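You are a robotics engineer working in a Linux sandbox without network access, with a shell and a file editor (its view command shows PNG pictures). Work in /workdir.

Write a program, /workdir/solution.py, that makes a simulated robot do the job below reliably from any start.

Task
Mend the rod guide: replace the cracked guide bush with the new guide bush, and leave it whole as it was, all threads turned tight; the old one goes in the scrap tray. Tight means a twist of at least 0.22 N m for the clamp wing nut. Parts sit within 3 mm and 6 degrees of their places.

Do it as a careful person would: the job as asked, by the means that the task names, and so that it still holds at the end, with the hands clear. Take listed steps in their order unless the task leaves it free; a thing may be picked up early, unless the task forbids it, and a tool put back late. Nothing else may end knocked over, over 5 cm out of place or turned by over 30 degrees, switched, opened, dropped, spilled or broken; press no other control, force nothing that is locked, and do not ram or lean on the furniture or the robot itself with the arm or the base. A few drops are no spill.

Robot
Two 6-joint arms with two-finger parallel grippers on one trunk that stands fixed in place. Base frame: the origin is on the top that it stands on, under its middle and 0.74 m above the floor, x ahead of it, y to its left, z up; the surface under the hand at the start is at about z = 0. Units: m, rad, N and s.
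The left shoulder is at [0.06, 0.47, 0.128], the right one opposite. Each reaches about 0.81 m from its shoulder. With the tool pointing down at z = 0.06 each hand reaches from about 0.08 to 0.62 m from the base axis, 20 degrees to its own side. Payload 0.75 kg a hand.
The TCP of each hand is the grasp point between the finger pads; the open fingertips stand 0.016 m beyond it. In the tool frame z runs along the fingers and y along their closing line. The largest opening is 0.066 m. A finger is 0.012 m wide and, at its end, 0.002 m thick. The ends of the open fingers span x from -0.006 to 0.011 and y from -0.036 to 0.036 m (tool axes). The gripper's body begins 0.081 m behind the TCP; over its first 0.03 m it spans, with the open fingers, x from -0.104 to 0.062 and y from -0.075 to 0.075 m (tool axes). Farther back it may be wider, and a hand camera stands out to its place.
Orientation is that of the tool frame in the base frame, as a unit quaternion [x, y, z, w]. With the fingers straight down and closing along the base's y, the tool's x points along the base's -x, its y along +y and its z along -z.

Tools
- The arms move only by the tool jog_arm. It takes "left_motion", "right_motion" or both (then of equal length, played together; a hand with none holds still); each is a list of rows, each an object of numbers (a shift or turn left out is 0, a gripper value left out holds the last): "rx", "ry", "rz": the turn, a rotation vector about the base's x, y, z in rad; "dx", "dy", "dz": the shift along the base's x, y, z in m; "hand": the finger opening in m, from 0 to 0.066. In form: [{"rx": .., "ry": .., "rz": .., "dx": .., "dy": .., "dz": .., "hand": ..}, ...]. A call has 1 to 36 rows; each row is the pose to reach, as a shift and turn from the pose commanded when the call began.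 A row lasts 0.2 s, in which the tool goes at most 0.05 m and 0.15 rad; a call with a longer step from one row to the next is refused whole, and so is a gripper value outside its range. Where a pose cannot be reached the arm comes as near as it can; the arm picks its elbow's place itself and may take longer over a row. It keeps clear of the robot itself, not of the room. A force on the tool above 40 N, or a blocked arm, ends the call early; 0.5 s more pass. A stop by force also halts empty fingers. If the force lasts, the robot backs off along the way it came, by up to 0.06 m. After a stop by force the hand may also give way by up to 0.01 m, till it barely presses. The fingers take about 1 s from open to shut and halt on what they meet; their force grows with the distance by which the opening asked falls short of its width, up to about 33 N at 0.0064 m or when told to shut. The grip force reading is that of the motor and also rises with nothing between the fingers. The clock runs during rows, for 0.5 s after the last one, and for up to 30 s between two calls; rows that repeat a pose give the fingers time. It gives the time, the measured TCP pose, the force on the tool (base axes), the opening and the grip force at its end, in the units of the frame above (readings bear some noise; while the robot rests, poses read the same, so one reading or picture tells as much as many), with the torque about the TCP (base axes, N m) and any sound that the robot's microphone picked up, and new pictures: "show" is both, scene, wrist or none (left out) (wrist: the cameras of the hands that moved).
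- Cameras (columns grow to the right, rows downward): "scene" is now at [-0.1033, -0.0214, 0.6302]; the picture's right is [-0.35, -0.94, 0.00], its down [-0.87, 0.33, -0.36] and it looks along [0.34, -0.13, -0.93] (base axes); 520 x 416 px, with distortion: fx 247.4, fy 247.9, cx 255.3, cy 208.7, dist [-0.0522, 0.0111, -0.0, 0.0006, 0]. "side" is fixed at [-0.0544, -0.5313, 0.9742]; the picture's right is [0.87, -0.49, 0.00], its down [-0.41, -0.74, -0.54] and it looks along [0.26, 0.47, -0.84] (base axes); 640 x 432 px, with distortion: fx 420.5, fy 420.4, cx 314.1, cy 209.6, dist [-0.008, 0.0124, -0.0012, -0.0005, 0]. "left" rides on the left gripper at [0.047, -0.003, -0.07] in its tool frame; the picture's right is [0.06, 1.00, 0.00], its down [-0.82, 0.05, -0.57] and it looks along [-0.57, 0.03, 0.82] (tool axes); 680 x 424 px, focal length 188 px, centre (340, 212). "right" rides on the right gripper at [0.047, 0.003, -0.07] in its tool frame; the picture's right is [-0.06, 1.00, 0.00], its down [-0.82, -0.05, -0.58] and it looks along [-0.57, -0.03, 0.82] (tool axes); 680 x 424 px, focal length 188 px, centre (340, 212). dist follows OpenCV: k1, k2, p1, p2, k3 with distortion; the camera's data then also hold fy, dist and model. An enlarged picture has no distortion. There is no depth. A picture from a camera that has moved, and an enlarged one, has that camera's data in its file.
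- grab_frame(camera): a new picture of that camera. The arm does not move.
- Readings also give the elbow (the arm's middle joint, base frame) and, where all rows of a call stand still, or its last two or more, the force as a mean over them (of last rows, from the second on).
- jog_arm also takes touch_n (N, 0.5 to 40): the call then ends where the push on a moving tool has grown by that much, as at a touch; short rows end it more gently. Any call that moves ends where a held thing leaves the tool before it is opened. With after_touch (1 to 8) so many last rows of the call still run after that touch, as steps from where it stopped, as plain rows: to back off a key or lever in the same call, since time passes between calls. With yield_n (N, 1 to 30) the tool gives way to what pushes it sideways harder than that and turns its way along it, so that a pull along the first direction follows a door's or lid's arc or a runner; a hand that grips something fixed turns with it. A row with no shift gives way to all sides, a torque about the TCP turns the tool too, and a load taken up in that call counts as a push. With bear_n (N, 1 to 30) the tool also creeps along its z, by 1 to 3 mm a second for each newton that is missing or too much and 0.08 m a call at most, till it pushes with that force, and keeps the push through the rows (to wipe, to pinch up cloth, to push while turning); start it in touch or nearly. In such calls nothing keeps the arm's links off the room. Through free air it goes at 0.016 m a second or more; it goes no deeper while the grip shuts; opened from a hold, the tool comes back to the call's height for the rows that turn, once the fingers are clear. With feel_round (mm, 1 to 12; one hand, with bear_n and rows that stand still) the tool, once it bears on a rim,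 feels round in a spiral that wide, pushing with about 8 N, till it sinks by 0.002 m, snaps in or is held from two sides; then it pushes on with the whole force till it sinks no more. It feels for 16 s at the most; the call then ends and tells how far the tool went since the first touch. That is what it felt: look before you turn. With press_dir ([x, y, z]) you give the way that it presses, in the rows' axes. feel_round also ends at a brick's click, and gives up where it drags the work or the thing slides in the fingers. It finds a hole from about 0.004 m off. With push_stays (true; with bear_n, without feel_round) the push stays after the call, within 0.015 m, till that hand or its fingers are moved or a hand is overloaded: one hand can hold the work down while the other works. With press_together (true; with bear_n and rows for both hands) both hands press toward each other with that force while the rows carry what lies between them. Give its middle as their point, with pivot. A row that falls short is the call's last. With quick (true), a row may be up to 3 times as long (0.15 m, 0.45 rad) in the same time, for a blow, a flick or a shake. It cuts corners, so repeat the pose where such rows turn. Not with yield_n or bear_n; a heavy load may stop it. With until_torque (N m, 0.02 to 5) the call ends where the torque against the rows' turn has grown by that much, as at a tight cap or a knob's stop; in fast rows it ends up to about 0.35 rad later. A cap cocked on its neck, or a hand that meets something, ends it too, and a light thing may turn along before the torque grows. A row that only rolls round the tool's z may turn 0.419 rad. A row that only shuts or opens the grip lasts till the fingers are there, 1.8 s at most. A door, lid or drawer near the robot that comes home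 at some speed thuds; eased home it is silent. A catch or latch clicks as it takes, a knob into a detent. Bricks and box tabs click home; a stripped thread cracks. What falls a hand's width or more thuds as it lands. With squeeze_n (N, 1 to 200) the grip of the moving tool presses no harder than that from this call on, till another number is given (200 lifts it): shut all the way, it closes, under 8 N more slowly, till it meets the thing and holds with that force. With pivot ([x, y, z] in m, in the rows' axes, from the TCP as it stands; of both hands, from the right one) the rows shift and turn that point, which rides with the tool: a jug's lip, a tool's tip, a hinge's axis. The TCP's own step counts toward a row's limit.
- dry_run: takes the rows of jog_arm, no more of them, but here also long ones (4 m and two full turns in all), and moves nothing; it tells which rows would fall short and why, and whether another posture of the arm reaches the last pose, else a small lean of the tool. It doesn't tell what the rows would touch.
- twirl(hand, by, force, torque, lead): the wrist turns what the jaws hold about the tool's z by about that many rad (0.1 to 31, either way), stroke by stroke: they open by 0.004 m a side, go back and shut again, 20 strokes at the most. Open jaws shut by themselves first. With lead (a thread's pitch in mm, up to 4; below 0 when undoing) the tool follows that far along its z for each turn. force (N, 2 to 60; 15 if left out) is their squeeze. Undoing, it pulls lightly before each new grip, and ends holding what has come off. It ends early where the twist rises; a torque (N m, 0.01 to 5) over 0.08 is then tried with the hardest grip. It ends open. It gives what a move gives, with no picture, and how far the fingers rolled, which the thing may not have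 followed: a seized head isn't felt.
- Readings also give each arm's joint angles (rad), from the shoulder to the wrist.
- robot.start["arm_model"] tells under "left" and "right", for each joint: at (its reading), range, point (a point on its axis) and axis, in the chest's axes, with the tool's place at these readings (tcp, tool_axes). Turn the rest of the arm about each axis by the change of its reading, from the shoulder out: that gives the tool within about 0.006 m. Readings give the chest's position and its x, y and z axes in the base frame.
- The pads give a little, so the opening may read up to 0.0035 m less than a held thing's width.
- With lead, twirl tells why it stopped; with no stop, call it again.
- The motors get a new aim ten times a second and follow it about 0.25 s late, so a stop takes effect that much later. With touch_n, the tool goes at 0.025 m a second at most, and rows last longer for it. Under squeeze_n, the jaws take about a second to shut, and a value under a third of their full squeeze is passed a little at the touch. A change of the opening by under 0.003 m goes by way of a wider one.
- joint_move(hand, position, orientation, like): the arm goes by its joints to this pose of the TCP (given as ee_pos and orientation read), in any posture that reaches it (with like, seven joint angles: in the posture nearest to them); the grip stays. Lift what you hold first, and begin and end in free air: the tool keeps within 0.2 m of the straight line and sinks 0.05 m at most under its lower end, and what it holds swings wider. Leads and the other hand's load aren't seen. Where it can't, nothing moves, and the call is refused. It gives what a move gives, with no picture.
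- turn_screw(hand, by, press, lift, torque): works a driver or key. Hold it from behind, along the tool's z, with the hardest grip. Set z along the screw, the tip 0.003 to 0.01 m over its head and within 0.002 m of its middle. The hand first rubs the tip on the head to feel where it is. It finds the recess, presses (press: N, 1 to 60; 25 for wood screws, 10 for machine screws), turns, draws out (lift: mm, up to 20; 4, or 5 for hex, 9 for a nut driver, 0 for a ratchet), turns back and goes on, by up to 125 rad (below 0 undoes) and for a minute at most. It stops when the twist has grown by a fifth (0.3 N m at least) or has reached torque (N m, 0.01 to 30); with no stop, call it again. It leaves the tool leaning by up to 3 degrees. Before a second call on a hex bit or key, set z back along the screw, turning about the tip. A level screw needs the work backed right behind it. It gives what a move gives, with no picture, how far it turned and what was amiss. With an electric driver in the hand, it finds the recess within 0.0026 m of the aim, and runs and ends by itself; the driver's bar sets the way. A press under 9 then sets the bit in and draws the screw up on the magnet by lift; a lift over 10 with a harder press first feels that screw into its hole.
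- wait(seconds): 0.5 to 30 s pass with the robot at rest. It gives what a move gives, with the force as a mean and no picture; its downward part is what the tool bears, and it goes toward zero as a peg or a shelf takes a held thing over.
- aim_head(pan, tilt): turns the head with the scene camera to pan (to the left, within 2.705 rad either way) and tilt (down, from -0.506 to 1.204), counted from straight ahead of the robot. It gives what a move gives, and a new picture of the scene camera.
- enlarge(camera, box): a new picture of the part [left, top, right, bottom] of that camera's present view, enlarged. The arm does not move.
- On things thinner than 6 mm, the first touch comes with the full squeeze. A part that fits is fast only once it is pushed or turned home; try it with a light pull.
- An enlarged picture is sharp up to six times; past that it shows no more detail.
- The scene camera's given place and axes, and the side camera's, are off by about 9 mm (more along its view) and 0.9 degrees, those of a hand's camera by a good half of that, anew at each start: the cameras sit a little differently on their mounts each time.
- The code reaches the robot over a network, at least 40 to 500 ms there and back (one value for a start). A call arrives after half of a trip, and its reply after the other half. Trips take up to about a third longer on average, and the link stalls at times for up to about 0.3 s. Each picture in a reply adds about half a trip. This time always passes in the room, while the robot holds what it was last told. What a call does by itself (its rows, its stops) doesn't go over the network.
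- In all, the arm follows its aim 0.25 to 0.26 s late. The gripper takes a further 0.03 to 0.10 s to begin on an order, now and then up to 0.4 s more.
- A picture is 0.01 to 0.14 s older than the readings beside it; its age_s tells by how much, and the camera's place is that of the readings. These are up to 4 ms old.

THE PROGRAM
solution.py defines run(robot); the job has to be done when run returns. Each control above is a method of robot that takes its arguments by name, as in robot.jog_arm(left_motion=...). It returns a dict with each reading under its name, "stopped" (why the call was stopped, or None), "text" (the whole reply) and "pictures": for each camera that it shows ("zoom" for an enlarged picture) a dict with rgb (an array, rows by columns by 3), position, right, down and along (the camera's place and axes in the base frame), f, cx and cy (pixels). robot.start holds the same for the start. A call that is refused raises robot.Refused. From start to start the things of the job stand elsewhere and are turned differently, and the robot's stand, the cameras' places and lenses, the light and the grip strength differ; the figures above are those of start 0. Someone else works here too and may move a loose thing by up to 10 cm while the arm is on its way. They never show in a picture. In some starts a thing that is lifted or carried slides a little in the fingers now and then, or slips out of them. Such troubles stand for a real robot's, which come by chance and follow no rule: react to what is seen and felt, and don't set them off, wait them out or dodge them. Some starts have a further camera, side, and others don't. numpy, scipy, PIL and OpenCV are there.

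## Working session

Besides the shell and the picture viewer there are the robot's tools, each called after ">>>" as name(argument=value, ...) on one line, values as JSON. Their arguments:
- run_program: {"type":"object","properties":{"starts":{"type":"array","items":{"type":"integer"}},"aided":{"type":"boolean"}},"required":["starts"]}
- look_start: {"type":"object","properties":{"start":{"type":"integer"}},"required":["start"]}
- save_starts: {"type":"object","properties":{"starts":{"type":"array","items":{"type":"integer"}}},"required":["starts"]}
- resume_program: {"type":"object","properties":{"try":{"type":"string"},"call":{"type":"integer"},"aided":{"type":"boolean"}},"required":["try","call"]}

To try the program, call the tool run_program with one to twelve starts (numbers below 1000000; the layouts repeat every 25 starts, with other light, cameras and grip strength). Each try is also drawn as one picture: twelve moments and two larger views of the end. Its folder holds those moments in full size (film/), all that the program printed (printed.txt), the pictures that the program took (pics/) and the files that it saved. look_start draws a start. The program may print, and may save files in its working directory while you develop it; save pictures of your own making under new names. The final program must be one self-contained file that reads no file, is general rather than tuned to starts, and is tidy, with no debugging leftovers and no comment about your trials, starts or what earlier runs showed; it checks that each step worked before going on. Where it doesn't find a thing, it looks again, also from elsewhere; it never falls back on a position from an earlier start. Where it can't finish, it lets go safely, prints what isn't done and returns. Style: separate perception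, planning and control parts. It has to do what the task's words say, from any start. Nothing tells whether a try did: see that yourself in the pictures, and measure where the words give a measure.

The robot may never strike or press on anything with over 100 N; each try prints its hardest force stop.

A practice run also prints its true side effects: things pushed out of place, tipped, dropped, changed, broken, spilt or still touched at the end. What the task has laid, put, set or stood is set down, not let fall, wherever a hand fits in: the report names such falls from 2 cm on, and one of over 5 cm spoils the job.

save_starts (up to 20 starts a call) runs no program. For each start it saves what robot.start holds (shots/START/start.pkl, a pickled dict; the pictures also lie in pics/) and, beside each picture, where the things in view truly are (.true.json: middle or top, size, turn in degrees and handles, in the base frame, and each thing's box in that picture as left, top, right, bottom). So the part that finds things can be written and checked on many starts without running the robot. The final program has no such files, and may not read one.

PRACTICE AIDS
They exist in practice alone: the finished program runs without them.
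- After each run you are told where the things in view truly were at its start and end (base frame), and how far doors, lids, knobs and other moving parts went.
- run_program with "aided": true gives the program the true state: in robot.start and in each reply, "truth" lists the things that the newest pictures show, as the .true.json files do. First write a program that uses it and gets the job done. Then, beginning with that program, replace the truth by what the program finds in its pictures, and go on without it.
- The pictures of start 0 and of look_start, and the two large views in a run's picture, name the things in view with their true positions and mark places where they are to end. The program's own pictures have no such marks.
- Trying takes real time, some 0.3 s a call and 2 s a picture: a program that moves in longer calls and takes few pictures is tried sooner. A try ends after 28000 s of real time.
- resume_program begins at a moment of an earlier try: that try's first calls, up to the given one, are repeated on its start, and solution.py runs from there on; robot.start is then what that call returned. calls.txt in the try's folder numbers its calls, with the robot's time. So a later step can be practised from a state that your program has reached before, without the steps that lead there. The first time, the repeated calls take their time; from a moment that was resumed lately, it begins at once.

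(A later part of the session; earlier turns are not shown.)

```bash
cd /workdir; cat src/g_chain.py src/h_estimate.py src/i_plan.py
```

```text
# ----------------------------------------------------------------------------
# Planning: an arm's kinematics
# ----------------------------------------------------------------------------

class Chain:
    """The six turning joints of one arm, from the robot's own model."""

    def __init__(self, start, side):
        model = start["arm_model"][side]
        chest = pose(start["chest position"], np.array(start["chest axes"], float).T)
        self.used = [i for i, axis in enumerate(model["axis"]) if norm(axis) > 0.5]
        self.axes = unit(np.array(model["axis"])[self.used]) @ chest[:3, :3].T
        self.points = apply(chest, np.array(model["point"])[self.used])
        self.at = np.array(model["at"])[self.used]
        self.low, self.high = np.array(model["range"])[self.used].T
        axes = Rotation.from_matrix(np.array(model["tool_axes"]).T).as_matrix()
        self.tool = chest @ pose(model["tcp"], axes)
        self.shoulder = self.points[1]

    def links(self, q):
        """Tool pose, and the axis and a point of each joint."""
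        T, axes, points = np.eye(4), [], []
        for axis, point, R in zip(self.axes, self.points, turn(self.axes * (q - self.at)[:, None])):
            axes.append(T[:3, :3] @ axis)
            points.append(apply(T, point))
            T = T @ pose(point - R @ point, R)
        return T @ self.tool, np.array(axes), np.array(points)

    def forward(self, q):
        """Tool pose, and its shift and turn in the base's axes per unit of each joint."""
        T, axes, points = self.links(q)
        return T, np.vstack([np.cross(axes, T[:3, 3] - points).T, axes.T])

    def tool_pose(self, q):
        return self.links(q)[0]

    def spare(self, q):
        """How much farther the wrist could go from the shoulder."""
        shoulder, elbow, wrist = self.links(q)[2][[1, 2, 4]]
        return norm(elbow - shoulder) + norm(wrist - elbow) - norm(wrist - shoulder)

    def guess(self, T):
        """Joints with the elbow up and the tool pointing down, turned toward pose T."""
        q = np.array([self.axes[0, 2] * heading(T[:3, 3] - self.shoulder), 0.2, 1.4, 0, 1.5, 0])
        now, axes, _ = self.links(q)
        q[5] = axes[5] @ turn_vector(T @ inv(now))
        return q

    def solve(self, T, q):
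        """Joints near q that give pose T, or None."""
        q = np.array(q, float)
        for _ in range(40):
            now, J = self.forward(q)
            error = np.r_[T[:3, 3] - now[:3, 3], turn_vector(T[:3, :3] @ now[:3, :3].T)]
            if norm(error) < 1e-6:
                return q
            step = np.linalg.solve(J.T @ J + 1e-7 * np.eye(6), J.T @ error)
            q += step * min(1.0, 0.3 / np.abs(step).max())
        return None



class Bearings:
    """Where the tool truly is, given the joints' readings: a Kalman filter fed by sightings of the guide.

    Its state: an offset for each joint, a shift of the arm's foot, a small rest (shift, turn) that holds
    only near the posture of the latest sighting, and the guide's slide on the table since that sighting.
    """

    REST = np.r_[[0.5 * MM] * 3, [0.15 * DEG] * 3]
    CREEP = np.r_[0.4 * MM, 0.4 * MM, 0.2 * DEG]
    SHOVE = np.r_[0.02, 0.02, 10 * DEG]

    def __init__(self, chain):
        self.chain = chain
        self.state = np.zeros(18)
        spread = np.r_[3 * DEG, [1.8 * DEG] * 5, 0.012, 0.012, 0.004, self.REST, np.zeros(3)]
        self.covariance = np.diag(spread ** 2)
        self.seen_at = None

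    def _fading(self, q):
        return 0.0 if self.seen_at is None else float(np.exp(-2 * norm((q - self.seen_at)[:5])))

    def true_pose(self, q):
        rest = self.state[9:15] * self._fading(q)
        T = self.chain.tool_pose(q + self.state[:6])
        return pose(T[:3, 3] + self.state[6:9] + rest[:3], turn(rest[3:]) @ T[:3, :3])

    def joints_for(self, T, near):
        """The readings at which the tool is truly at T, or None."""
        q = np.array(near, float)
        for _ in range(2):
            rest = self.state[9:15] * self._fading(q)
            goal = pose(T[:3, 3] - self.state[6:9] - rest[:3], turn(-rest[3:]) @ T[:3, :3])
            q = self.chain.solve(goal, q + self.state[:6])
            if q is None:
                return None
            q = q - self.state[:6]
        return q

    def _slope(self, q, guide):
        """The guide's seeming motion, in its own axes, per unit of state."""
        motion = np.hstack([self.chain.forward(q + self.state[:6])[1], np.eye(6)[:, :3], np.eye(6)])
        shift = motion[:3] + np.cross(motion[3:].T, guide[:3, 3] - self.true_pose(q)[:3, 3]).T
        back = -guide[:3, :3].T
        return np.hstack([np.vstack([back @ shift, back @ motion[3:]]), np.eye(6)[:, [0, 1, 5]]])

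    def learn(self, q, guide, seen, information):
        """Takes in the guide's pose as seen from the tool. Returns the guide's pose on the table."""
        noise = np.linalg.inv(information / 6 + np.diag(1 / np.r_[[0.01] * 3, [0.05] * 3] ** 2))
        noise += np.diag(np.r_[[0.1 * MM] * 3, [0.05 * DEG] * 3] ** 2)
        fading = self._fading(q)
        scale = np.r_[np.ones(9), [fading] * 6, np.ones(3)]
        covariance = self.covariance * np.outer(scale, scale)
        covariance += np.diag(np.r_[np.zeros(9), self.REST ** 2 * max(1 - fading ** 2, 0.2), self.CREEP ** 2])
        prior = self.state = self.state * scale
        self.seen_at = q
        for attempt in range(3):
            H = self._slope(q, guide)
            moved = guide @ flat_pose(*self.state[15:17], 0, self.state[17])
            surprise = difference(inv(self.true_pose(q)) @ moved, seen) + H @ (self.state - prior)
            if attempt == 0 and surprise @ np.linalg.solve(H @ covariance @ H.T + noise, surprise) > 20:
                covariance[15:, 15:] += np.diag(self.SHOVE ** 2)
            gain = covariance @ H.T @ np.linalg.inv(H @ covariance @ H.T + noise)
            self.state = prior + gain @ surprise
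        self.covariance = covariance - gain @ H @ covariance
        slide, self.state[15:] = self.state[15:].copy(), 0
        return guide @ flat_pose(*slide[:2], 0, slide[2])


# ----------------------------------------------------------------------------
# Planning: grasps, free places and the hand's room
# ----------------------------------------------------------------------------

def from_above(tip, yaw):
    """The tool's pose with the fingers straight down and their ends at this point."""
    return pose(np.asarray(tip) + Z * FINGER_END, pointing_down(yaw))


class Grasp:
    """A way to hold a part, given in its frame: where the fingers end, how they point, and how they close.

    Only a proper grasp serves to fit the part. Any other takes it to the bare table, to be righted there.
    """

    def __init__(self, tip, approach, closing, width, proper=True, offset=3.5):
        axes = np.column_stack([np.cross(closing, approach), closing, approach])
        self.T = pose(mm(*tip), axes) @ pose(-X * offset * MM - Z * FINGER_END)
        self.width, self.opening, self.proper = width * MM, (width + 15) * MM, proper


SIGNS = (-1, 1)
NUT_FINGER_HEIGHT = 3.2 * MM
GRASPS = {
    NUT: [Grasp((0, 0, NUT_FINGER_HEIGHT / MM), -Z, s * Y, 17.7, offset=0) for s in SIGNS],
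    CLAMP: [Grasp((0, 24 * s, 5), -Z, s * X, 24, offset=0) for s in SIGNS],
    BUSH: [Grasp((0, 0, 8), -Z, s * X, 35) for s in SIGNS],
    ROD: [Grasp((KNOB[0] / MM, 0, -3.5), -Z, s * Y, 22, offset=3) for s in SIGNS],
}
# Lines along which a part can be pinched: middle, direction, length, and how far the fingers reach beyond.
PINCH_LINES = {
    NUT: [((0, 0, 18.5), X, 40.3, 4)]
    + [((0, 0, 6), turn(Z * angle * DEG) @ X, 17.7, 2.5) for angle in (55, 90, 125)]
    + [line for s in SIGNS for line in (((0, 7 * s, 6), Z, 12.4, 5.5), ((15 * s, 0, 17), Y, 4, 4))],
    CLAMP: [((0, y, 8.5), X, 24, 0) for y in (-44, -22, 22, 44)] + [((0, 22 * s, 8.5), Z, 17, -3) for s in SIGNS],
    BUSH: [((0, 0, 0), X, 35, -4)]
    + [((x, 0, 0), turn(X * k * np.pi / 4) @ Y, width, 4)
       for k in range(4) for x, width in ((-15, 34), (0, 26), (15, 34))],
    ROD: [],
}
GRASPS[OLD_BUSH], PINCH_LINES[OLD_BUSH] = GRASPS[BUSH], PINCH_LINES[BUSH]


class Rest:
    """A way to set down a part that sits in the tool at the pose held: its pose T over the origin, and the cost.

    A hand that leans about its closing line turns the part by as much. One that leans sideways stands it
    on an edge, over which it then tips it by a quarter turn in all.
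    """

    LEANS = [Y * angle * DEG for angle in range(-55, 36, 5)] + [X * s * 50 * DEG for s in SIGNS]

    def __init__(self, kind, grasp, held, lean):
        self.tips = lean[0] != 0
        self.pressed = self.tips or grasp.proper
        T = kind.resting(pointing_down(0) @ turn(lean) @ held[:3, :3])
        tool = T @ inv(held)
        lowest = min(apply(tool, finger_skin(grasp.width + 4 * MM))[:, 2].min(), apply(tool, GRIPPER)[:, 2].min() - 0.018)
        self.T = raised(T, max(-lowest, 0 if self.pressed else 2 * MM))
        up = -turn(lean * (1.8, 1, 1))[2] @ held[:3, :3]
        askew = abs(np.arcsin(np.clip(up[0], -1, 1))) if kind.round_about_x else np.arccos(np.clip(up[2], -1, 1))
        left = askew if askew < 36 * DEG else 2.5 if askew < 135 * DEG else 4
        self.cost = left + 0.4 * lean @ lean + 40 * apply(self.T, kind.middle)[2] + 100 * max(-lowest, 0)


def best_rest(kind, grasp, held, leans=Rest.LEANS):
    if grasp.proper:
        return Rest(kind, grasp, inv(grasp.T), 0 * X)
    return min((Rest(kind, grasp, held, lean) for lean in leans), key=lambda rest: rest.cost)


def pinches(kind, T):
    """The grasps along those pinch lines that are about level, with the part at pose T; each with a cost."""
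    up = T[2, :3]
    floor = (kind.points @ up).min() + 0.5 * MM
    for centre, line, width, beyond in PINCH_LINES[kind]:
        for sign, swing in product(SIGNS, (-45, -30, -15, 0, 15, 30)) if abs(line @ up) < 0.6 else ():
            approach = turn(sign * line * swing * DEG) @ unit(line * (line @ up) - up)
            grasp = Grasp(centre + beyond * approach, approach, sign * line, width, False)
            sunk = max(floor - (apply(grasp.T, finger_skin(grasp.opening)) @ up).min(), 0)
            grasp.T = pose(up * sunk) @ grasp.T
            shut = apply(grasp.T, finger_skin(grasp.width + 2 * MM))
            if sunk < 4 * MM and not kind.body.hides(-approach, shut).any():
                yield grasp, 0.6 + 150 * sunk + 8 * norm(mm(*centre) - kind.middle)


def ranked_grasps(kind, T, anyhow):
    """The grasps for a part at pose T with their costs, the cheapest first; anyhow: it need not be righted."""
    ranked = []
    for grasp, cost in [(grasp, 0.0) for grasp in GRASPS[kind]] + list(pinches(kind, T)):
        tool = T @ grasp.T
        lean, clearance = np.arccos(np.clip(-tool[2, 2], -1, 1)), apply(tool, GRIPPER)[:, 2].min()
        if lean < (40 if grasp.proper else 50) * DEG and clearance > 0.018:
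            cost += (2 if grasp.proper else 0.7) * lean ** 2 + 40 * max(0.035 - clearance, 0)
            if not grasp.proper:
                cost += best_rest(kind, grasp, inv(grasp.T), [0 * X] if anyhow else Rest.LEANS).cost
            ranked.append((grasp, cost))
    return sorted(ranked, key=lambda pair: pair[1])


def detours(start, end):
    """The two upper corners of a way: first as they are, then moved ever farther from the pole."""
    way = (end - start)[:3, 3]
    closest = start[:3, 3] + way * np.clip(-(start[:2, 3] @ way[:2]) / (way[:2] @ way[:2] + 1e-9), 0, 1)
    yield start, end
    for size in (0.02, 0.04, 0.07, 0.1):
        aside = pose((unit(closest * (1, 1, 0)) + 0.5 * (X + Z)) * size)
        yield from ((aside @ start, end), (start, aside @ end), (aside @ start, aside @ end))


class Room:
    """The bare table as the head saw it, the camera pole, and what stands tall at the table's far side."""

    POLE_RADIUS, FOOT_RADIUS, WRIST_RADIUS = 0.033, 0.05, 0.05
    MARGIN = 0.03

    def __init__(self, bench):
        self.bench = bench
        self.bare, self.ahead = np.zeros(Plan.POINTS.shape[:2], bool), np.ones(Plan.POINTS.shape[:2])

    def chart(self, view):
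        bare = cv2.morphologyEx(Plan(view).bare().astype(np.uint8), cv2.MORPH_OPEN, np.ones((7, 7), np.uint8)) > 0
        self.bare = bare & (Plan.POINTS[..., 0] > -0.02)
        low = bare | Plan.within(self.bench.guide.pose, mm(-100, -65), mm(100, 65))
        self.ahead = Plan.depth(np.maximum.accumulate(low[::-1], axis=0)[::-1])

    def crowding(self, hand, q):
        """A measure of how near gripper and wrist come to the pole, which leans back, and to the tall things."""
        tool, _, joints = hand.chain.links(q)
        hull = np.vstack([joints[4], apply(tool, GRIPPER), apply(tool, finger_skin(0.04))])
        apart = np.hypot(hull[:, 0] + np.maximum(0.4 * hull[:, 2] - 0.035, 0), hull[:, 1])
        apart[0] -= self.WRIST_RADIUS
        pole = (apart - np.where(hull[:, 2] < 0.06, self.FOOT_RADIUS, self.POLE_RADIUS)).min()
        hull = apply(hand.bearings.true_pose(q), GRIPPER)
        gaps = np.array([pole, (Plan.read(self.ahead, hull) + 0.3 * hull[:, 2]).min()])
        return 10 * np.maximum(self.MARGIN - gaps, 0).sum() + 100 * max(0.005 - pole, 0)

    def strain(self, hand, q):
        """A measure of how near the arm is to being stretched, folded, or straight in the wrist."""
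        elbow, twist, pitch, roll = q[2], abs(q[3]), q[4], abs(q[5])
        if roll > 2.75 or pitch < 0.3 or twist > 1.6:
            return np.inf
        wrist = 4 * max(0.7 - pitch, 0) + 4 * max(twist - 1, 0) + 0.01 * roll ** 2
        return wrist + 8 * max(elbow - 2.3, 0) * max(twist - 0.2, 0) + 15 * max(0.03 - hand.chain.spare(q), 0)

    def cost(self, hand, poses):
        joints = [hand.joints_for(T) for T in poses]
        if any(q is None for q in joints):
            return np.inf
        return sum(self.crowding(hand, q) + self.strain(hand, q) for q in joints)

    def way(self, hand, start, end, goal):
        """Poses that lead to the goal by these two corners, which are moved where the way would be crowded."""
        here, ways = hand.pose, []
        for corners in detours(start, end):
            first, second = map(hand.drawn_in, corners)
            stops = [first] * (norm(first - here) > 3 * MM) + [second] * (norm(second - goal) > 3 * MM) + [goal]
            try:
                costs = [self.crowding(hand, q) for q in [hand.arm.joints] + hand.path(stops, 0.02)]
            except Trouble:
                continue
            if max(costs) < max(costs[0], costs[-1], 0.12) + 0.03:
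                return stops
            ways.append((max(costs), stops))
        if not ways:
            raise Trouble(f"the {hand.side} arm has no way to where it is needed")
        return min(ways, key=lambda way: way[0])[1]

    def easiest(self, hand, options):
        """Of several lists of tool poses, the index of the one that suits the arm best."""
        costs = [self.cost(hand, poses) for poses in options]
        if min(costs) == np.inf:
            raise Trouble(f"a place is out of the {hand.side} arm's reach")
        return int(np.argmin(costs))

    def serves(self, hand, part, places):
        """Whether a hand that holds the part properly reaches one of these poses, with something to spare."""
        spare = pose(unit((places[0][:3, 3] - hand.chain.shoulder) * (1, 1, 0)) * 0.01 + Z * 0.07)
        return any(self.cost(hand, [spare @ P @ grasp.T]) < np.inf
                   for P in places for grasp in GRASPS[part.kind])

    def hindrance(self, part, T, opening):
        """A measure of how much is in the way of the hand at pose T, or nearly so, and of like tries that failed."""
        shifts = mm((0, 0, 0), (4, 0, 0), (-4, 0, 0), (0, 4, 0), (0, -4, 0), (0, 0, -18), (0, 0, -35))
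        skin = apply(T, np.vstack(finger_skin(opening) + shifts[:, None]))
        hits = self.bench.others(part).hides(100 * Z, skin).reshape(len(shifts), -1)
        struck = Placed(gripper_model(opening), T).hides(-100 * Z, self.bench.cloud(part)).sum()
        alike = [abs(F[:3, 1] @ T[:3, 1]) > 0.9 and norm((F - T)[:2, 3]) < 0.025 for F in part.tries]
        return 0.6 * hits.any(1).sum() + 0.01 * hits.sum() + 0.8 * np.sqrt(struck) + 1.2 * sum(alike)

    def best_grasp(self, hand, part, places, anyhow):
        """The grasp that suits the part as it lies, and its cost; a proper one has to suit one of these poses too."""
        best, least = None, np.inf
        for grasp, cost in ranked_grasps(part.kind, part.pose, anyhow):
            if cost >= least:
                break
            T = part.pose @ grasp.T
            cost += self.cost(hand, [T, T @ pose(-Z * 0.04)])
            if cost < least and grasp.proper:
                cost += min((self.cost(hand, [P @ grasp.T]) for P in places), default=0)
            if cost < least and (part.holder is Table or not grasp.proper):
                cost += self.hindrance(part, T, grasp.opening)
            if cost < least:
                best, least = grasp, cost
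        note("grasps", hand.side, round(least, 2), best and (best.proper, round(best.width * 1e3), np.round((part.pose @ best.T)[2, :3], 2)))
        return best, least

    def free_place(self, part, rest, near, hands):
        """A pose like rest on the bare table, near a point and within the hands' reach; the first holds the part."""
        bench, points = self.bench, Plan.POINTS
        taken = Plan.within(bench.guide.pose, mm(-120, -85), mm(120, 85))
        taken |= Plan.within(bench.guide.pose, mm(0, -25), mm(210, 25))
        for other in bench.parts:
            if other.holder is Table and other not in (part, bench.guide):
                taken |= np.linalg.norm(points - other.middle[:2], axis=2) < other.kind.radius
        depth, untaken = Plan.depth(self.bare & ~taken), Plan.depth(~taken)
        cost = np.linalg.norm(points - near[:2], axis=2) + 5 * np.maximum(0.09 - self.ahead, 0)
        cost += 5 * np.maximum(0.15 - np.linalg.norm(points, axis=2), 0)
        cost += sum(np.linalg.norm(points - F[:2, 3], axis=2) < 0.05 for F in part.tries)
        for hand in hands:
            cost += self.remoteness(hand, points)
        options = []
        for yaw in np.arange(0, 2 * np.pi, np.pi / 6):
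            turned = flat_pose(0, 0, 0, yaw) @ rest
            tool = turned @ inv(part.T)
            hull = np.vstack([apply(tool, GRIPPER * share) for share in (0.5, 1)])
            ends = [s * turned[:3, 1] * max(part.kind.radius - 0.022, 0) for s in (-1, 0, 1)]
            room = [Plan.read(depth, points + point[:2]) - 0.036 for point in ends]
            room += [Plan.read(depth, points + point[:2]) - 0.01 for point in hull[hull[:, 2] < 0.04]]
            room += [Plan.read(untaken, points + point[:2]) for point in hull[hull[:, 2] < 0.09][::2]]
            total = cost - 20 * np.minimum(np.min(room, axis=0), 0)
            if tool[2, 2] > -0.9:
                total += self.remoteness(hands[0], points - 0.17 * tool[:2, 2], 0.08)
            shift = pose((*points[np.unravel_index(total.argmin(), total.shape)], 0))
            effort = self.cost(hands[0], [raised(shift @ tool, z) for z in (0, 0.1)])
            options.append((total.min() + effort, shift @ turned))
        total, place = min(options, key=lambda option: option[0])
        note("place", round(total, 2), mmdeg(difference(np.eye(4), place)), np.round((place @ inv(part.T))[2, :3], 2))
        if total == np.inf:
            raise Trouble(f"there is no place for the {part.name}")
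        return place

    def remoteness(self, hand, points, band=0.16):
        """A measure of how far points lie outside the ring round the shoulder in which the wrist is at ease."""
        return 20 * np.maximum(np.abs(np.linalg.norm(points - hand.chain.shoulder[:2], axis=2) - 0.375) - band, 0)

    def viewpoint(self, hand, part, spot, unlike=None):
        """A pose from which the hand's camera sees a part at this spot; from another side than the view unlike."""
        back = (hand.chain.shoulder - spot) * (1, 1, 0)
        tip = spot * (1, 1, 0) + unit(back) * max(0.01, norm(back) - 0.52) + Z * max(0.1, spot[2] + 0.06)
        outward = unit(tip * (1, 1, 0)) * max(0.06, 0.16 - norm(tip[:2]))
        aside = unit((spot - apply(self.bench.guide.pose, SADDLE)) * (1, 1, 0)) * 0.05
        around = spot + mm((0, 0, 0), (12, 0, 0), (-12, 0, 0), (0, 12, 0), (0, -12, 0))
        others, options = self.bench.others(part), []
        for away, k in product((0 * X, unit(back) * 0.06, outward, aside), range(-2, 3)):
            T = from_above(tip + away, heading(back) + k * np.pi / 4)
            eye = (T @ hand.mount)[:3, 3]
            apart = norm(unit(eye - spot) - unit(unlike.camera[:3, 3] - spot)) if unlike else 0.0
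            cost = self.cost(hand, [T]) + others.hides(eye, around).mean() + norm(away) - 1.5 * min(apart, 0.4)
            options.append((cost, T))
        return min(options, key=lambda option: option[0])[1]

    def stroke_range(self, hand, tip):
        """The half turn of the wrist's roll in which the hand is least crowded over this point."""
        q = hand.joints_for(from_above(tip, heading(hand.chain.shoulder - tip)))
        if q is None:
            raise Trouble(f"a wing nut is out of the {hand.side} arm's reach")
        rolls = np.arange(-2.5, 2.51, 0.1)
        costs = [self.crowding(hand, np.r_[q[:5], r]) + 0.003 * r * r for r in rolls]
        low = rolls[np.convolve(costs, np.ones(32), "valid").argmin()]
        return low, low + np.pi
```

```bash
cd /workdir; cat src/k_arm.py src/l_hand.py
```

```text
# ----------------------------------------------------------------------------
# Control: the link to the robot, and moving a soft arm exactly
# ----------------------------------------------------------------------------

class Trouble(Exception):
    """A step could not be done, perhaps because a part was not where it was thought to be."""

    def __init__(self, message, missing=None):
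        super().__init__(message)
        self.missing = missing


class Link:
    """Calls the robot and keeps its latest readings."""

    def __init__(self, robot):
        self.robot, self.readings = robot, dict(robot.start)

    def call(self, name, **arguments):
        try:
            reply = getattr(self.robot, name)(**arguments)
        except self.robot.Refused as refusal:
            raise Trouble(f"the robot refused a call ({refusal})") from refusal
        self.readings.update(reply)
        return reply


class Arm:
    """One arm in terms of its motors' readings.

    Friction makes each joint trail its aim by some play, and weight makes it sag. Both are added to the
    rows, so that the joints come to rest where they are wanted. The robot does not tell its aim; a Kalman
    filter keeps track of it, along with the play and what the sag's formula misses.
    """

    PLAY = np.array([4.0, 11.4, 7.8, 1.9, 1.9, 5.0]) * 1e-3
    BIAS = np.array([1.0, 4.0, 2.0, 0.4, 0.8, 0.5]) * 1e-3
    SCATTER = np.array([1.3, 3.0, 3.2, 1.7, 3.2, 3.0]) * 1e-3
    MOST_ROWS = 36

    def __init__(self, link, side):
        self.link, self.side = link, side
        self.chain = Chain(link.robot.start, side)
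        self.play, self.bias, self.blocked = self.PLAY.copy(), np.zeros(6), False
        self.covariance = np.diag(np.r_[np.zeros(6), self.BIAS, 0.15 * self.PLAY] ** 2)
        self._lose_aim()

    def reading(self, name):
        return self.link.readings[f"{self.side}_{name}"]

    @property
    def joints(self):
        direct = np.array(self.reading("joint angles"))[self.chain.used]
        tool = pose(self.reading("ee_pos"), Rotation.from_quat(self.reading("orientation")).as_matrix())
        derived = self.chain.solve(tool, direct)
        return direct if derived is None or np.abs(derived - direct).max() > 0.02 else (direct + derived) / 2

    def sag(self, q):
        points = self.chain.links(q)[2]
        outward = unit((points[4] - self.chain.shoulder) * (1, 1, 0))
        elbow, wrist = (points[[2, 4]] - self.chain.shoulder) @ outward
        return self.bias + (0, -0.0555 * elbow - 0.0325 * wrist, -0.0248 * (wrist - elbow), 0, 0, 0)

    def _aim_jacobian(self):
        """An error of the aim stays fixed in the base's axes for the shift, and in the tool's for the turn."""
        T, J = self.chain.forward(self.aim)
        return np.vstack([J[:3], T[:3, :3].T @ J[3:]])

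    def _lose_aim(self):
        q = self.joints
        self.aim = q + self.sag(q)
        J = self._aim_jacobian()
        self.covariance[:6], self.covariance[:, :6] = 0, 0
        self.covariance[:6, :6] = J @ np.diag((self.PLAY + 4e-3) ** 2) @ J.T

    def _learn(self, senses, travel):
        q = self.joints
        driven = (senses != 0) | (self.PLAY < 2e-3)
        self.covariance[6:12, 6:12] += np.diag(self.BIAS ** 2) * min(travel + 0.03, 1)
        to_joints = np.linalg.pinv(self._aim_jacobian(), 1e-3)
        H = np.hstack([to_joints, -np.eye(6), -np.diag(senses)])[driven]
        surprise = (q - self.aim + self.sag(q))[driven]
        spread = H @ self.covariance @ H.T + np.diag((self.SCATTER + self.PLAY * (senses == 0))[driven] ** 2)
        if surprise @ np.linalg.solve(spread, surprise) > 100:
            return
        gain = self.covariance @ H.T @ np.linalg.inv(spread)
        change = gain @ surprise
        self.aim = self.aim + to_joints @ change[:6]
        self.bias, self.play = self.bias + change[6:12], self.play + change[12:]
        self.covariance -= gain @ H @ self.covariance
        note('   arm', senses.astype(int), np.round(surprise * 1e3, 1), np.round(self.bias * 1e3, 1), np.round(self.play * 1e3, 1))

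    def follow(self, path, opening=None, hold=2, free=True, show="none", **options):
        """Plays joint positions, one a row. A joint that the path leaves where it is keeps its aim.

        The play is taken out again at the end, or the joints would creep on.
        free: the hand touches nothing, so the way the joints follow can be learned from.
        """
        before = self.joints
        aims, aim, mark = [], self.aim, before
        senses, run = np.zeros(6), np.zeros(6)
        for q in path:
            moving = np.abs(q - mark) > 5e-4
            sense = np.where(moving, np.sign(q - mark), senses)
            run = np.where(sense == senses, run, 0) + np.abs(q - mark) * moving
            senses, mark = sense, np.where(moving, q, mark)
            aim = np.where(senses != 0, q + self.sag(q) + senses * self.play, aim)
            aims.append(aim)
        aims += [aim] * hold + [aim - senses * self.play]
        for first in range(0, len(aims), self.MOST_ROWS):
            last = first + self.MOST_ROWS >= len(aims)
            reply = self.send(aims[first:first + self.MOST_ROWS], opening, show=show if last else "none", **options)
        if free:
            self._learn(senses * (run > 4e-3), norm((path[-1] - before)[:5]))
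        return reply

    def relax(self):
        """Aims at where the joints are, so that the tool stops pressing."""
        q = self.joints
        self.send([(self.aim + q + self.sag(q)) / 2, q + self.sag(q)])

    def send(self, aims, opening=None, **options):
        """Plays aims for the joints as they are."""
        origin, rows = self.chain.tool_pose(self.aim), []
        for aim in aims:
            T = self.chain.tool_pose(aim)
            step = np.r_[T[:3, 3] - origin[:3, 3], turn_vector(T[:3, :3] @ origin[:3, :3].T)]
            rows.append(dict(zip(("dx", "dy", "dz", "rx", "ry", "rz"), map(float, step))))
            if opening is not None:
                rows[-1]["hand"] = float(min(opening, FULL_OPENING))
        reply = self.link.call("jog_arm", **{f"{self.side}_motion": rows}, **options)
        self.aim = aims[-1]
        self.blocked = "out of reach" in reply["text"]
        if self.blocked or reply["stopped"]:
            note("STOP", reply["stopped"], [t for t in reply["text"].split("\n") if ": [" not in t][-4:])
            self._lose_aim()
            raise Trouble(f"the {self.side} arm was stopped ({reply['stopped'] or 'out of reach'})")
        return reply


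def eased(count):
    """Shares of a way, row by row, that start and end gently; no step is longer than 1 / count."""
    steps = np.r_[0.5, np.ones(max(count - 1, 0)), 0.5, 0.2] if count > 1 else np.array([0.75, 0.25])
    return np.cumsum(steps) / steps.sum()


class Hand:
    """One hand in terms of its true pose, as far as the sightings of the guide have told it."""

    up = -Z

    def __init__(self, link, side):
        self.link, self.side = link, side
        self.arm = Arm(link, side)
        self.chain = self.arm.chain
        self.bearings = Bearings(self.chain)
        self.mount = nominal_mount(side)
        self.lens = View(link.robot.start["pictures"][side])

    @property
    def pose(self):
        return self.bearings.true_pose(self.arm.joints)

    @property
    def opening(self):
        return float(self.arm.reading("width"))

    def joints_for(self, goal):
        """Readings that give this true pose, with the wrist's roll within half a turn; None if there are none."""
        q = self.bearings.joints_for(goal, self.chain.guess(goal))
        if q is None:
            return None
        q[5] = wrap(q[5])
        within = (q > self.chain.low + 0.02).all() and (q < self.chain.high - 0.02).all()
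        return q if within and self.chain.spare(q) > 4 * MM else None

    def drawn_in(self, T):
        """The nearest pose on the level way from T to the shoulder that the arm reaches with ease."""
        inward = unit((self.chain.shoulder - T[:3, 3]) * (1, 1, 0))
        for nearer in (pose(inward * shift) @ T for shift in np.arange(0, 0.2, 0.01)):
            q = self.joints_for(nearer)
            if q is not None and self.chain.spare(q) > 0.012:
                return nearer
        return T

    def route(self, start, end, speed, spin=0.11):
        """Joint positions along which the tool goes straight while the wrist rolls evenly."""
        unrolled = np.r_[np.ones(5), 0]
        A, B = self.chain.tool_pose(start * unrolled), self.chain.tool_pose(end * unrolled)
        shift, twist, roll = B[:3, 3] - A[:3, 3], turn_vector(B @ inv(A)), end[5] - start[5]
        count = int(np.ceil(max(norm(shift) / speed, (norm(twist) + abs(roll)) / spin, 1)))
        q, path = start * unrolled, []
        for t in eased(count):
            q = self.chain.solve(pose(A[:3, 3] + t * shift, turn(t * twist) @ A[:3, :3]), q)
            if q is None:
                raise Trouble("a pose is out of reach")
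            path.append(q + (1 - unrolled) * (start[5] + t * roll))
        return path

    def path(self, goals, speed):
        """Joint positions that lead straight from one true pose to the next."""
        q, path = self.arm.joints, []
        for goal in goals:
            end = self.joints_for(goal)
            if end is None:
                raise Trouble("a pose is out of reach")
            path += self.route(q, end, speed)
            q = end
        return path

    def go(self, *goals, speed=0.03, **options):
        reply = self.arm.follow(self.path(goals, speed), **options)
        note("go", self.side, err(self, goals[-1]))
        return reply

    def settle(self, goal, point=Z * FINGER_END, within=0.8 * MM):
        """Corrects the pose until a point of the tool is over its place at the goal."""
        gain = 0.7
        for _ in range(7):
            before = apply(self.pose, point)
            off, lean = before - apply(goal, point), turn_vector(self.pose @ inv(goal))
            far = abs(off[2]) > 1.8 * MM or norm(off[:2]) > 3.5 * MM
            if far or norm(lean[:2]) > 1.3 * DEG or abs(lean[2]) > 4 * DEG:
                self.go(goal)
            elif norm(off[:2]) > within or abs(lean[2]) > 0.7 * DEG:
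                self.trim(goal, point, gain)
                gain = gain + 0.4 if norm(apply(self.pose, point) - before) < 0.25 * MM else 0.7
            else:
                return

    def feed(self, goal, way, beyond):
        """Goes in steps along a direction to the goal and beyond it, until something holds the tool back.

        Returns how far short of the goal the tool ends.
        """
        short = way @ (goal - self.pose)[:3, 3]
        for left in np.linspace(short, -beyond, 1 + int(np.ceil(max(short + beyond, MM) / (5.6 * MM))))[1:]:
            self.go(pose(-way * left) @ goal, speed=0.004, free=False, hold=1)
            short = way @ (goal - self.pose)[:3, 3]
            lag, push = short - left, -way @ self.arm.reading("contact_force")
            note("  fed", round(lag * 1e3, 1), round(push, 1))
            if lag / MM + 0.5 * push > 7.3:
                self.arm.relax()
                break
        note("feed", round(short * 1e3, 1), round(left * 1e3, 1), ft(self))
        return short

    def trim(self, goal, point, gain):
        """Brings a point of the tool over its place at the goal by the wrist alone, which has little play."""
        q, T = self.arm.joints, self.pose
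        J = self.chain.forward(q + self.bearings.state[:6])[1][:, 3:]
        moves = J[:3] + np.cross(J[3:].T, T[:3, :3] @ point).T
        error = np.r_[(apply(goal, point) - apply(T, point))[:2], turn_vector(goal @ inv(T))[2]]
        step = np.linalg.solve(np.vstack([moves[:2], J[5]]), error)
        step[2] *= abs(error[2]) > 0.3 * DEG
        self.arm.follow([q + np.r_[0, 0, 0, gain * step]], hold=1)
        note("trim", mmdeg(np.r_[apply(self.pose, point) - apply(goal, point), turn_vector(self.pose @ inv(goal))]))

    def grip(self, opening, **options):
        return self.arm.send([self.arm.aim] * 2, opening, **options)

    def roll(self, angle, before=None, step=0.4, **options):
        """Rolls the wrist to this reading, after setting the fingers to the opening before."""
        aim = self.arm.aim
        by = angle - aim[5]
        count = max(int(np.ceil(abs(by) / step)), 1)
        shares = np.r_[[0] * 2 * (before is not None), np.arange(1, count + 1) / count, 1]
        return self.arm.send([aim + np.r_[np.zeros(5), by * t] for t in shares], before, **options)

    def view(self, reply=None, box=None):
        """A picture of the hand's camera, with the fingers masked and the camera's true pose."""
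        if box is not None:
            picture = self.link.call("enlarge", camera=self.side, box=box)["pictures"]["zoom"]
        else:
            picture = (reply or self.link.call("grab_frame", camera=self.side))["pictures"][self.side]
        view = View(picture)
        view.camera = self.camera
        block_fingers(view, self.mount, self.opening)
        return view

    def closer(self, point, radius):
        """An enlarged view of a ball round this point."""
        return self.view(box=self.lens.frame(self.camera, point, radius))

    @property
    def camera(self):
        return self.pose @ self.mount

    def calibrate(self):
        """Finds the camera's true place on the hand from the fingers' edges."""
        shots = []
        for opening in (0.04, 0.015, FULL_OPENING):
            reply = self.arm.send([self.arm.aim] * 3, opening, show="wrist")
            shots.append((View(reply["pictures"][self.side]), self.opening))
        zoom = self.link.call("enlarge", camera=self.side, box=[int(k * n / 3) for k in (1, 2) for n in self.lens.size])
        shots.append((View(zoom["pictures"]["zoom"]), self.opening))
        mount = find_mount(self.side, shots)
        if mount is not None:
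            self.mount = mount
        return mount is not None


class Head:
    """The scene camera."""

    TILT = 1.2

    def __init__(self, link):
        self.link, self.lens = link, None
        self.pans = deque((0.0, 0.5, -0.5))

    def view(self, pan):
        self.lens = View(self.link.call("aim_head", pan=pan, tilt=self.TILT)["pictures"]["scene"])
        return self.lens

    def closer(self, point, radius):
        box = self.lens.frame(self.lens.camera, point, radius)
        return View(self.link.call("enlarge", camera="scene", box=box)["pictures"]["zoom"])
```

```bash
cd /workdir; cat src/m_skills.py
```

```text
# ----------------------------------------------------------------------------
# Control: handling parts
# ----------------------------------------------------------------------------

class Handling:
    """Finding, picking up, carrying and placing, each checked by sight or feel."""

    CLEAR = 0.10
    HOVER = 0.035

    def __init__(self, link):
        self.left, self.right, self.head = Hand(link, "left"), Hand(link, "right"), Head(link)
        self.bench = Bench()
        self.room = Room(self.bench)

    def load(self, hand):
        return next((part for part in self.bench.parts if part.holder is hand), None)

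    def lowest(self, hand, T):
        """The height of the lowest point of the hand or its load, with the tool at this pose."""
        load = self.load(hand)
        points = np.vstack([Z * FINGER_END, GRIPPER, *([apply(load.T, load.kind.points)] if load else [])])
        return apply(T, points)[:, 2].min()

    def travel(self, hand, goal, **options):
        """Up, across and down to a pose, with the fingers and their load above everything on the table."""
        here, stops = hand.pose, [goal]
        if norm((goal - here)[:2, 3]) > 0.012 or norm(turn_vector(goal @ inv(here))) > 0.2:
            start, end = (raised(T, max(self.CLEAR - self.lowest(hand, T), 0)) for T in (here, goal))
            stops = self.room.way(hand, start, end, goal)
        return hand.go(*stops, **options)

    def back_off(self, hand):
        """Takes a hand that could not go on a little way to where its arm is more at ease."""
        hand.arm.blocked = False
        options = [pose(turn(Z * k * np.pi / 4) @ mm(25, 0, 15)) @ hand.pose for k in range(8)]
        hand.go(options[self.room.easiest(hand, [[T] for T in options])], speed=0.008, free=False)

    def park(self, hand):
        inward = -np.sign(hand.chain.shoulder[1])
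        goal = from_above(hand.chain.shoulder * (1, 1, 0) + (0.14, inward * 0.14, 0.19), heading((-1, -inward)))
        if norm(difference(hand.pose, goal)) > 0.03:
            self.travel(hand, goal)

    def use(self, hand):
        """Makes room for this hand, and lets it find its bearings."""
        self.park(self.left if hand is self.right else self.right)
        if hand.bearings.seen_at is None:
            self.take_bearings(hand)

    def spot(self, part):
        """A part's pose as the head's camera finds it, from one side or another; None if it does not."""
        self.park(self.left)
        self.park(self.right)
        for pan in self.head.pans:
            view = self.head.view(pan)
            finds = self.bench.search(view, part, part.middle if part.holder else mm(200, 0, 0), self.head.closer)
            if finds:
                return finds[0].T

    def survey(self, part):
        T = self.spot(part)
        if T is None:
            raise Trouble(f"the {part.name} is not to be seen", part)
        self.bench.found(part, T)
        if part is self.bench.guide:
            self.room.chart(self.head.lens)

    def likely_spots(self, part):
        """Where a lost part was last known, where the head sees it, and round the guide, which hides things."""
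        yield part.middle
        T = self.spot(part)
        if T is not None:
            yield apply(T, part.kind.middle)
        for x, y in ((-90, -80), (-90, 80), (70, 80), (70, -80)):
            yield apply(self.bench.guide.pose, mm(x, y, 0))

    def peer(self, hand, part, spot, unlike=None):
        goal = self.room.viewpoint(hand, part, spot, unlike)
        return self.look(hand, self.travel(hand, goal, opening=FULL_OPENING, show="wrist"), False)

    def locate(self, part):
        """Finds a lost part with a hand's camera, and makes sure of it from a second side."""
        bench = self.bench
        for spot in self.likely_spots(part):
            hand = self.left if spot[1] > 0.08 else self.right
            self.use(hand)
            for find in bench.search(self.peer(hand, part, spot), part, spot, hand.closer)[:3]:
                middle = apply(find.T, part.kind.middle)
                self.peer(hand, part, middle, find.view)
                find = bench.confirm(hand.closer(middle, 0.012 + 1.45 * part.kind.radius), part, find)
                if find.rating >= bench.LIKELY:
                    return bench.found(part, find.T)
        raise Trouble(f"the {part.name} is not to be found", part)

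    def look(self, hand, reply=None, insist=True):
        """Takes the hand's bearings from the guide. insist: the guide has to be in sight from here."""
        view = hand.view(reply)
        if not self.bench.sight(hand, view, insist) and insist:
            raise Trouble("the rod guide is not where it was", self.bench.guide)
        return view

    def take_bearings(self, hand):
        """Looks at the guide from well above it, twice over if this hand never has."""
        for height in (0.17, 0.13)[:1 + (hand.bearings.seen_at is None)]:
            middle = self.bench.guide.pose[:3, 3]
            back = (hand.chain.shoulder - middle) * (1, 1, 0)
            tip = middle + unit(back) * max(0.06, norm(back) - 0.5) + Z * height
            goal = from_above(tip, heading(back) + (0.17 - height) * 10)
            view = self.look(hand, self.travel(hand, goal, show="wrist"))
        return view

    def examine(self, hand, part, spread):
        margin = 3 * spread[0] + 0.2 * part.kind.radius
        return self.bench.measure(hand.closer(part.middle, part.kind.radius + margin), part, spread)

    def find(self, hand, part, spread):
        if not self.examine(hand, part, spread):
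            raise Trouble(f"the {part.name} is not where it was", part)

    def seize(self, hand, part, places, anyhow=False):
        """Goes to a part, looks at it twice on the way down, and grips it."""
        built_in = part.holder is self.bench.guide
        spread = spread_of(1.5, 1, 1.5, 1.5) if built_in else spread_of(5, 6, 5, 5)
        for _ in range(4):
            grasp, cost = self.room.best_grasp(hand, part, places, anyhow)
            if cost == np.inf:
                raise Trouble(f"the {part.name} is out of the {hand.side} arm's reach")
            planned = part.pose @ grasp.T
            reply = self.travel(hand, planned @ pose(-Z * self.HOVER), opening=grasp.opening, show="wrist")
            self.look(hand, reply, built_in)
            self.find(hand, part, spread)
            change = difference(planned, part.pose @ grasp.T)
            if norm(change[:3]) < 6 * MM and norm(change[3:]) < 10 * DEG:
                break
        else:
            raise Trouble(f"the {part.name} does not keep its place", part)
        goal = part.pose @ grasp.T
        part.tries.append(goal)
        clear = grasp.proper and (built_in or not self.bench.over_guide(part.middle, 0.02))
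        if clear:
            hand.go(goal, speed=0.012)
        else:
            self.grope(hand, part, goal @ pose(-Z * 3 * MM))
        self.look(hand, insist=built_in)
        self.find(hand, part, spread / 2)
        goal = part.pose @ grasp.T
        hand.settle(goal if clear else self.grope(hand, part, goal), within=1 * MM)
        hand.grip(0.0)
        note("seize", part.name, grasp.proper, ft(hand))
        if abs(hand.opening + 1 * MM - grasp.width) > 2.5 * MM:
            raise Trouble(f"the {part.name} was not gripped", part)
        part.put(hand)
        part.grasp = grasp

    def grope(self, hand, part, goal):
        """Feeds the open fingers toward a part, past whatever may be near it. Returns the pose that they can reach."""
        short = hand.feed(goal, goal[:3, 2], 0.0)
        if short > 6 * MM:
            raise Trouble(f"the fingers do not get down to the {part.name}", part)
        return goal @ pose(-Z * short * (short > 2 * MM))

    def draw_out(self, hand, part):
        """Lifts the held part straight off its seat."""
        rest, height = hand.pose, 0.011
        if self.bench.over_guide(part.middle, 0.0):
            free_from = STUD_TOP + 0.008 if part.kind in (CLAMP, NUT) else ROD_HEIGHT + 0.005
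            height = max(height, free_from - self.lowest(hand, rest))
        if hand.feed(raised(rest, height), Z, 0.0) > 7 * MM:
            hand.go(rest, speed=0.006, free=False)
            hand.grip(part.grasp.opening)
            part.put(Table)
            raise Trouble(f"the {part.name} does not come off", part)
        self.check_hold(hand, part)
        part.tries.clear()

    def check_hold(self, hand, part):
        """Measures how the part sits in the fingers."""
        if hand.opening < part.grasp.width - 4.5 * MM:
            raise Trouble(f"the {part.name} slipped out of the fingers", part)
        if not self.examine(hand, part, spread_of(2, 2.5, 5, 4)):
            self.examine(hand, part, spread_of(4, 5, 14, 10))
        note("held", part.name, mmdeg(difference(inv(part.grasp.T), part.T)), round(hand.opening * 1e3, 1))

    def able_hands(self, part, places):
        """The hands that can bring a part to one of these poses, or take it from there."""
        hands = [hand for hand in (self.right, self.left) if not places or self.room.serves(hand, part, places)]
        if not hands:
            raise Trouble(f"the place of the {part.name} is out of reach")
        return hands

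    def fetch(self, part, places=(), anyhow=False):
        """Gets a part into a hand that can take it to one of these poses. Returns that hand.

        On the way it may have to be found again, handed on by way of the table, or, unless it may be held
        anyhow, turned up.
        """
        hands = self.able_hands(part, places)

        def effort(hand):
            cost = self.room.best_grasp(hand, part, (), anyhow and hand in hands)[1]
            return cost + 0.3 * (hand not in hands) + 0.2 * (hand is self.left)
        for _ in range(8):
            if part.lost:
                self.locate(part)
            held = part.holder in (self.right, self.left)
            hand = part.holder if held else min((self.right, self.left), key=effort)
            self.use(hand)
            if not held:
                self.seize(hand, part, places if hand in hands and not anyhow else (), anyhow and hand in hands)
                self.draw_out(hand, part)
            if hand in hands and (anyhow or part.grasp.proper):
                return hand
            self.put_aside(hand, part, hands[0])
        raise Trouble(f"the {part.name} does not come to lie so that it can be taken")

    def let_go(self, hand, part, holder, insist):
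        """Opens, draws back, and measures how the part has come to rest."""
        hand.grip(part.grasp.opening)
        part.put(holder)
        self.look(hand, hand.go(hand.pose @ pose(-Z * self.HOVER), speed=0.012, show="wrist"), insist)
        self.find(hand, part, spread_of(2, 2, 3, 3))

    def let_topple(self, hand, part):
        """Opens and draws back from a part that stands on an edge, so that it settles as it will."""
        hand.grip(part.grasp.opening)
        part.put(Table)
        part.lost = True
        hand.go(hand.pose @ pose(-Z * self.HOVER), speed=0.012)

    def tip_over(self, hand, part):
        """With the part standing on an edge, loosens the grip and draws it over that edge with the upper finger."""
        hand.grip(hand.opening + 4 * MM)
        part.put(Table)
        part.lost = True
        here = hand.pose
        back = -unit(here[:3, 2] * (1, 1, 0))
        hand.go(*[pose(back * a + Z * b) @ here for a, b in mm((14, 0), (30, 12), (45, 40))], speed=0.004, free=False)

    def lower(self, hand, part, place, pressed):
        """Lowers the held part to this pose over a level surface, or, if pressed, until it rests on it."""
        goal = place @ inv(part.T)
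        part.tries.append(goal)
        self.look(hand, self.travel(hand, raised(goal, 0.014), show="wrist"), False)
        self.check_hold(hand, part)
        if hand.feed(place @ inv(part.T) if part.grasp.proper else goal, -Z, 0.018 * pressed) > 8 * MM:
            raise Trouble(f"something is in the way of the {part.name}")
        part.tries.clear()

    def put_aside(self, hand, part, taker):
        """Sets the held part down on the bare table, within the reach of the hand that takes it next."""
        rest, saddle = best_rest(part.kind, part.grasp, part.T), apply(self.bench.guide.pose, SADDLE)
        note("rest", rest.tips, round(rest.cost, 2), np.round(rest.T[2], 3))
        self.lower(hand, part, self.room.free_place(part, rest.T, saddle, [hand, taker]), rest.pressed)
        if part.grasp.proper:
            self.let_go(hand, part, Table, False)
        elif rest.tips:
            self.tip_over(hand, part)
        else:
            self.let_topple(hand, part)

    def insert(self, hand, part, places, mouth):
        """Lowers the held part to one of these poses in the guide's frame; it enters at the height mouth above it."""
        guide = self.bench.guide
        place = places[self.room.easiest(hand, [[guide.pose @ P @ inv(part.T)] for P in places])]

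        def tool(height):
            return raised(guide.pose @ place, height) @ inv(part.T)
        self.look(hand, self.travel(hand, tool(mouth + 0.016), show="wrist"))
        for _ in range(4):
            self.check_hold(hand, part)
            self.look(hand, hand.go(tool(mouth + 4 * MM), speed=0.012, show="wrist"))
            self.check_hold(hand, part)
            hand.settle(tool(mouth + 4 * MM), part.T[:3, 3])
            if hand.feed(tool(0), -Z, 6 * MM) < 4 * MM:
                break
            self.look(hand, hand.go(tool(mouth + 0.01), speed=0.006, free=False, show="wrist"))
        else:
            self.put_aside(hand, part, hand)
            raise Trouble(f"the {part.name} does not go in")
        self.let_go(hand, part, guide, True)
        note("inserted", part.name, mmdeg(difference(place, part.T)))


class Threading(Handling):
    """Turning the wing nuts by half turns of the wrist, with the fingers on the hub between the wings."""

    PITCH = 1.25 * MM
    THREAD = 7.7 * MM
    PASSING = 0.054
    TIGHT = 0.62

    def over_stud(self, hand, stud, height, roll):
        """The tool's pose on a stud's axis, with the fingers' ends at this height and the wrist at this roll."""
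        tip = apply(self.bench.guide.pose, stud + Z * height)
        T = from_above(tip, heading(hand.chain.shoulder - tip))
        q = hand.joints_for(T)
        if q is None:
            raise Trouble(f"a wing nut is out of the {hand.side} arm's reach")
        return T @ pose(rotation=turn(Z * (roll - q[5])))

    def wing_roll(self, hand, nut, stud, low):
        """The wrist's roll within half a turn above low at which the fingers pass beside the wings."""
        T = self.over_stud(hand, stud, CLAMP_TOP, 0.0)
        return low + (heading((inv(T) @ nut.pose)[:3, 0]) - low) % np.pi

    def on_hub(self, hand, nut, stud, low=None):
        """The tool's pose for gripping the hub: with the wrist's roll above low, or else near its present one."""
        low = hand.arm.joints[5] - np.pi / 2 if low is None else low
        return self.over_stud(hand, stud, nut.T[2, 3] + NUT_FINGER_HEIGHT, self.wing_roll(hand, nut, stud, low))

    def gauge(self, hand, nut, stud, reply):
        """Measures the height and turn of a nut on its stud."""
        self.look(hand, reply)
        if not self.examine(hand, nut, spread_of(0.7, 1.5, 1.5, 20)):
            raise Trouble("a wing nut is not to be seen on its stud", nut)
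        note("nut at", mmdeg(difference(pose(stud), nut.T)))
        nut.T = flat_pose(*stud[:2], nut.T[2, 3], heading(nut.T[:3, 0]))

    def reach_nut(self, hand, nut, stud, low):
        self.use(hand)
        above = raised(self.on_hub(hand, nut, stud, low), 0.028)
        self.gauge(hand, nut, stud, self.travel(hand, above, opening=self.PASSING, show="wrist"))
        goal = self.on_hub(hand, nut, stud)
        self.look(hand, hand.go(raised(goal, 0.028), goal, speed=0.012, show="wrist"))
        hand.settle(self.on_hub(hand, nut, stud), within=1 * MM)

    def regrip(self, hand, nut, stud, low, look):
        reply = hand.roll(self.wing_roll(hand, nut, stud, low), self.PASSING, show="wrist" if look else "none")
        if look:
            self.gauge(hand, nut, stud, reply)
            hand.settle(self.on_hub(hand, nut, stud), within=1.2 * MM)

    def turn_nut(self, hand, nut, roll, shut=True):
        """Grips the hub and rolls the wrist to this reading."""
        before = hand.arm.joints[5]
        hand.roll(roll, 0.0 if shut else None)
        turned = before - hand.arm.joints[5]
        nut.T = raised(nut.T, turned * self.PITCH / (2 * np.pi)) @ pose(rotation=turn(Z * turned))
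        note("turn", round(turned, 2), ft(hand))
        if abs(hand.opening - 2 * HUB_RADIUS) > 3.5 * MM:
            raise Trouble("a wing nut was not gripped", nut)

    def unscrew(self, hand, nut, stud):
        """Undoes a nut and lifts it off its stud."""
        low, _ = self.room.stroke_range(hand, nut.middle)
        self.reach_nut(hand, nut, stud, low + 0.2)
        for stroke in range(22):
            self.turn_nut(hand, nut, low)
            if nut.T[2, 3] > CLAMP_TOP + self.THREAD + 1 * MM:
                rest = hand.pose
                if hand.feed(raised(rest, 0.011), Z, 0.0) < 7 * MM:
                    nut.put(hand, hand.pose @ inv(rest) @ nut.pose)
                    nut.grasp = min(GRASPS[NUT], key=lambda grasp: norm(turn_vector(nut.T @ grasp.T)))
                    return self.draw_out(hand, nut)
                hand.go(rest, free=False)
            self.regrip(hand, nut, stud, low + 0.2, stroke % 3 == 0 and nut.T[2, 3] < CLAMP_TOP + self.THREAD)
        raise Trouble("a wing nut does not come off")

    def tighten(self, hand, nut, high):
        """Turns on in small steps while the twist is watched. Tells if the nut got tight within the stroke."""
        hand.grip(0.0)
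        twist = 0.0
        while hand.arm.joints[5] < high - 0.02:
            step = float(np.clip((self.TIGHT - twist) / 2.2, 0.04, 0.22))
            self.turn_nut(hand, nut, hand.arm.aim[5] + step, shut=False)
            twist = abs(hand.arm.reading("torque")[2])
            if twist >= self.TIGHT:
                return True
        return False

    def screw_down(self, hand, nut, stud):
        """Runs a nut down its stud and turns it tight."""
        low, high = self.room.stroke_range(hand, nut.middle)
        self.reach_nut(hand, nut, stud, low - 0.2)
        for stroke in range(26):
            near_seat = nut.T[2, 3] < CLAMP_TOP + 1.6 * MM
            if not near_seat:
                self.turn_nut(hand, nut, high)
            elif self.tighten(hand, nut, high):
                break
            self.regrip(hand, nut, stud, low - 0.2, stroke % 3 == 2 or nut.T[2, 3] < CLAMP_TOP + 2.3 * MM)
        else:
            raise Trouble("a wing nut does not get tight")
        hand.roll(hand.arm.joints[5] - 0.3)
        hand.grip(self.PASSING)
        self.gauge(hand, nut, stud, hand.go(raised(hand.pose, 0.03), show="wrist"))
        if abs(nut.T[2, 3] - CLAMP_TOP) > 2.5 * MM:
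            raise Trouble("a wing nut is tight before it is down")
```

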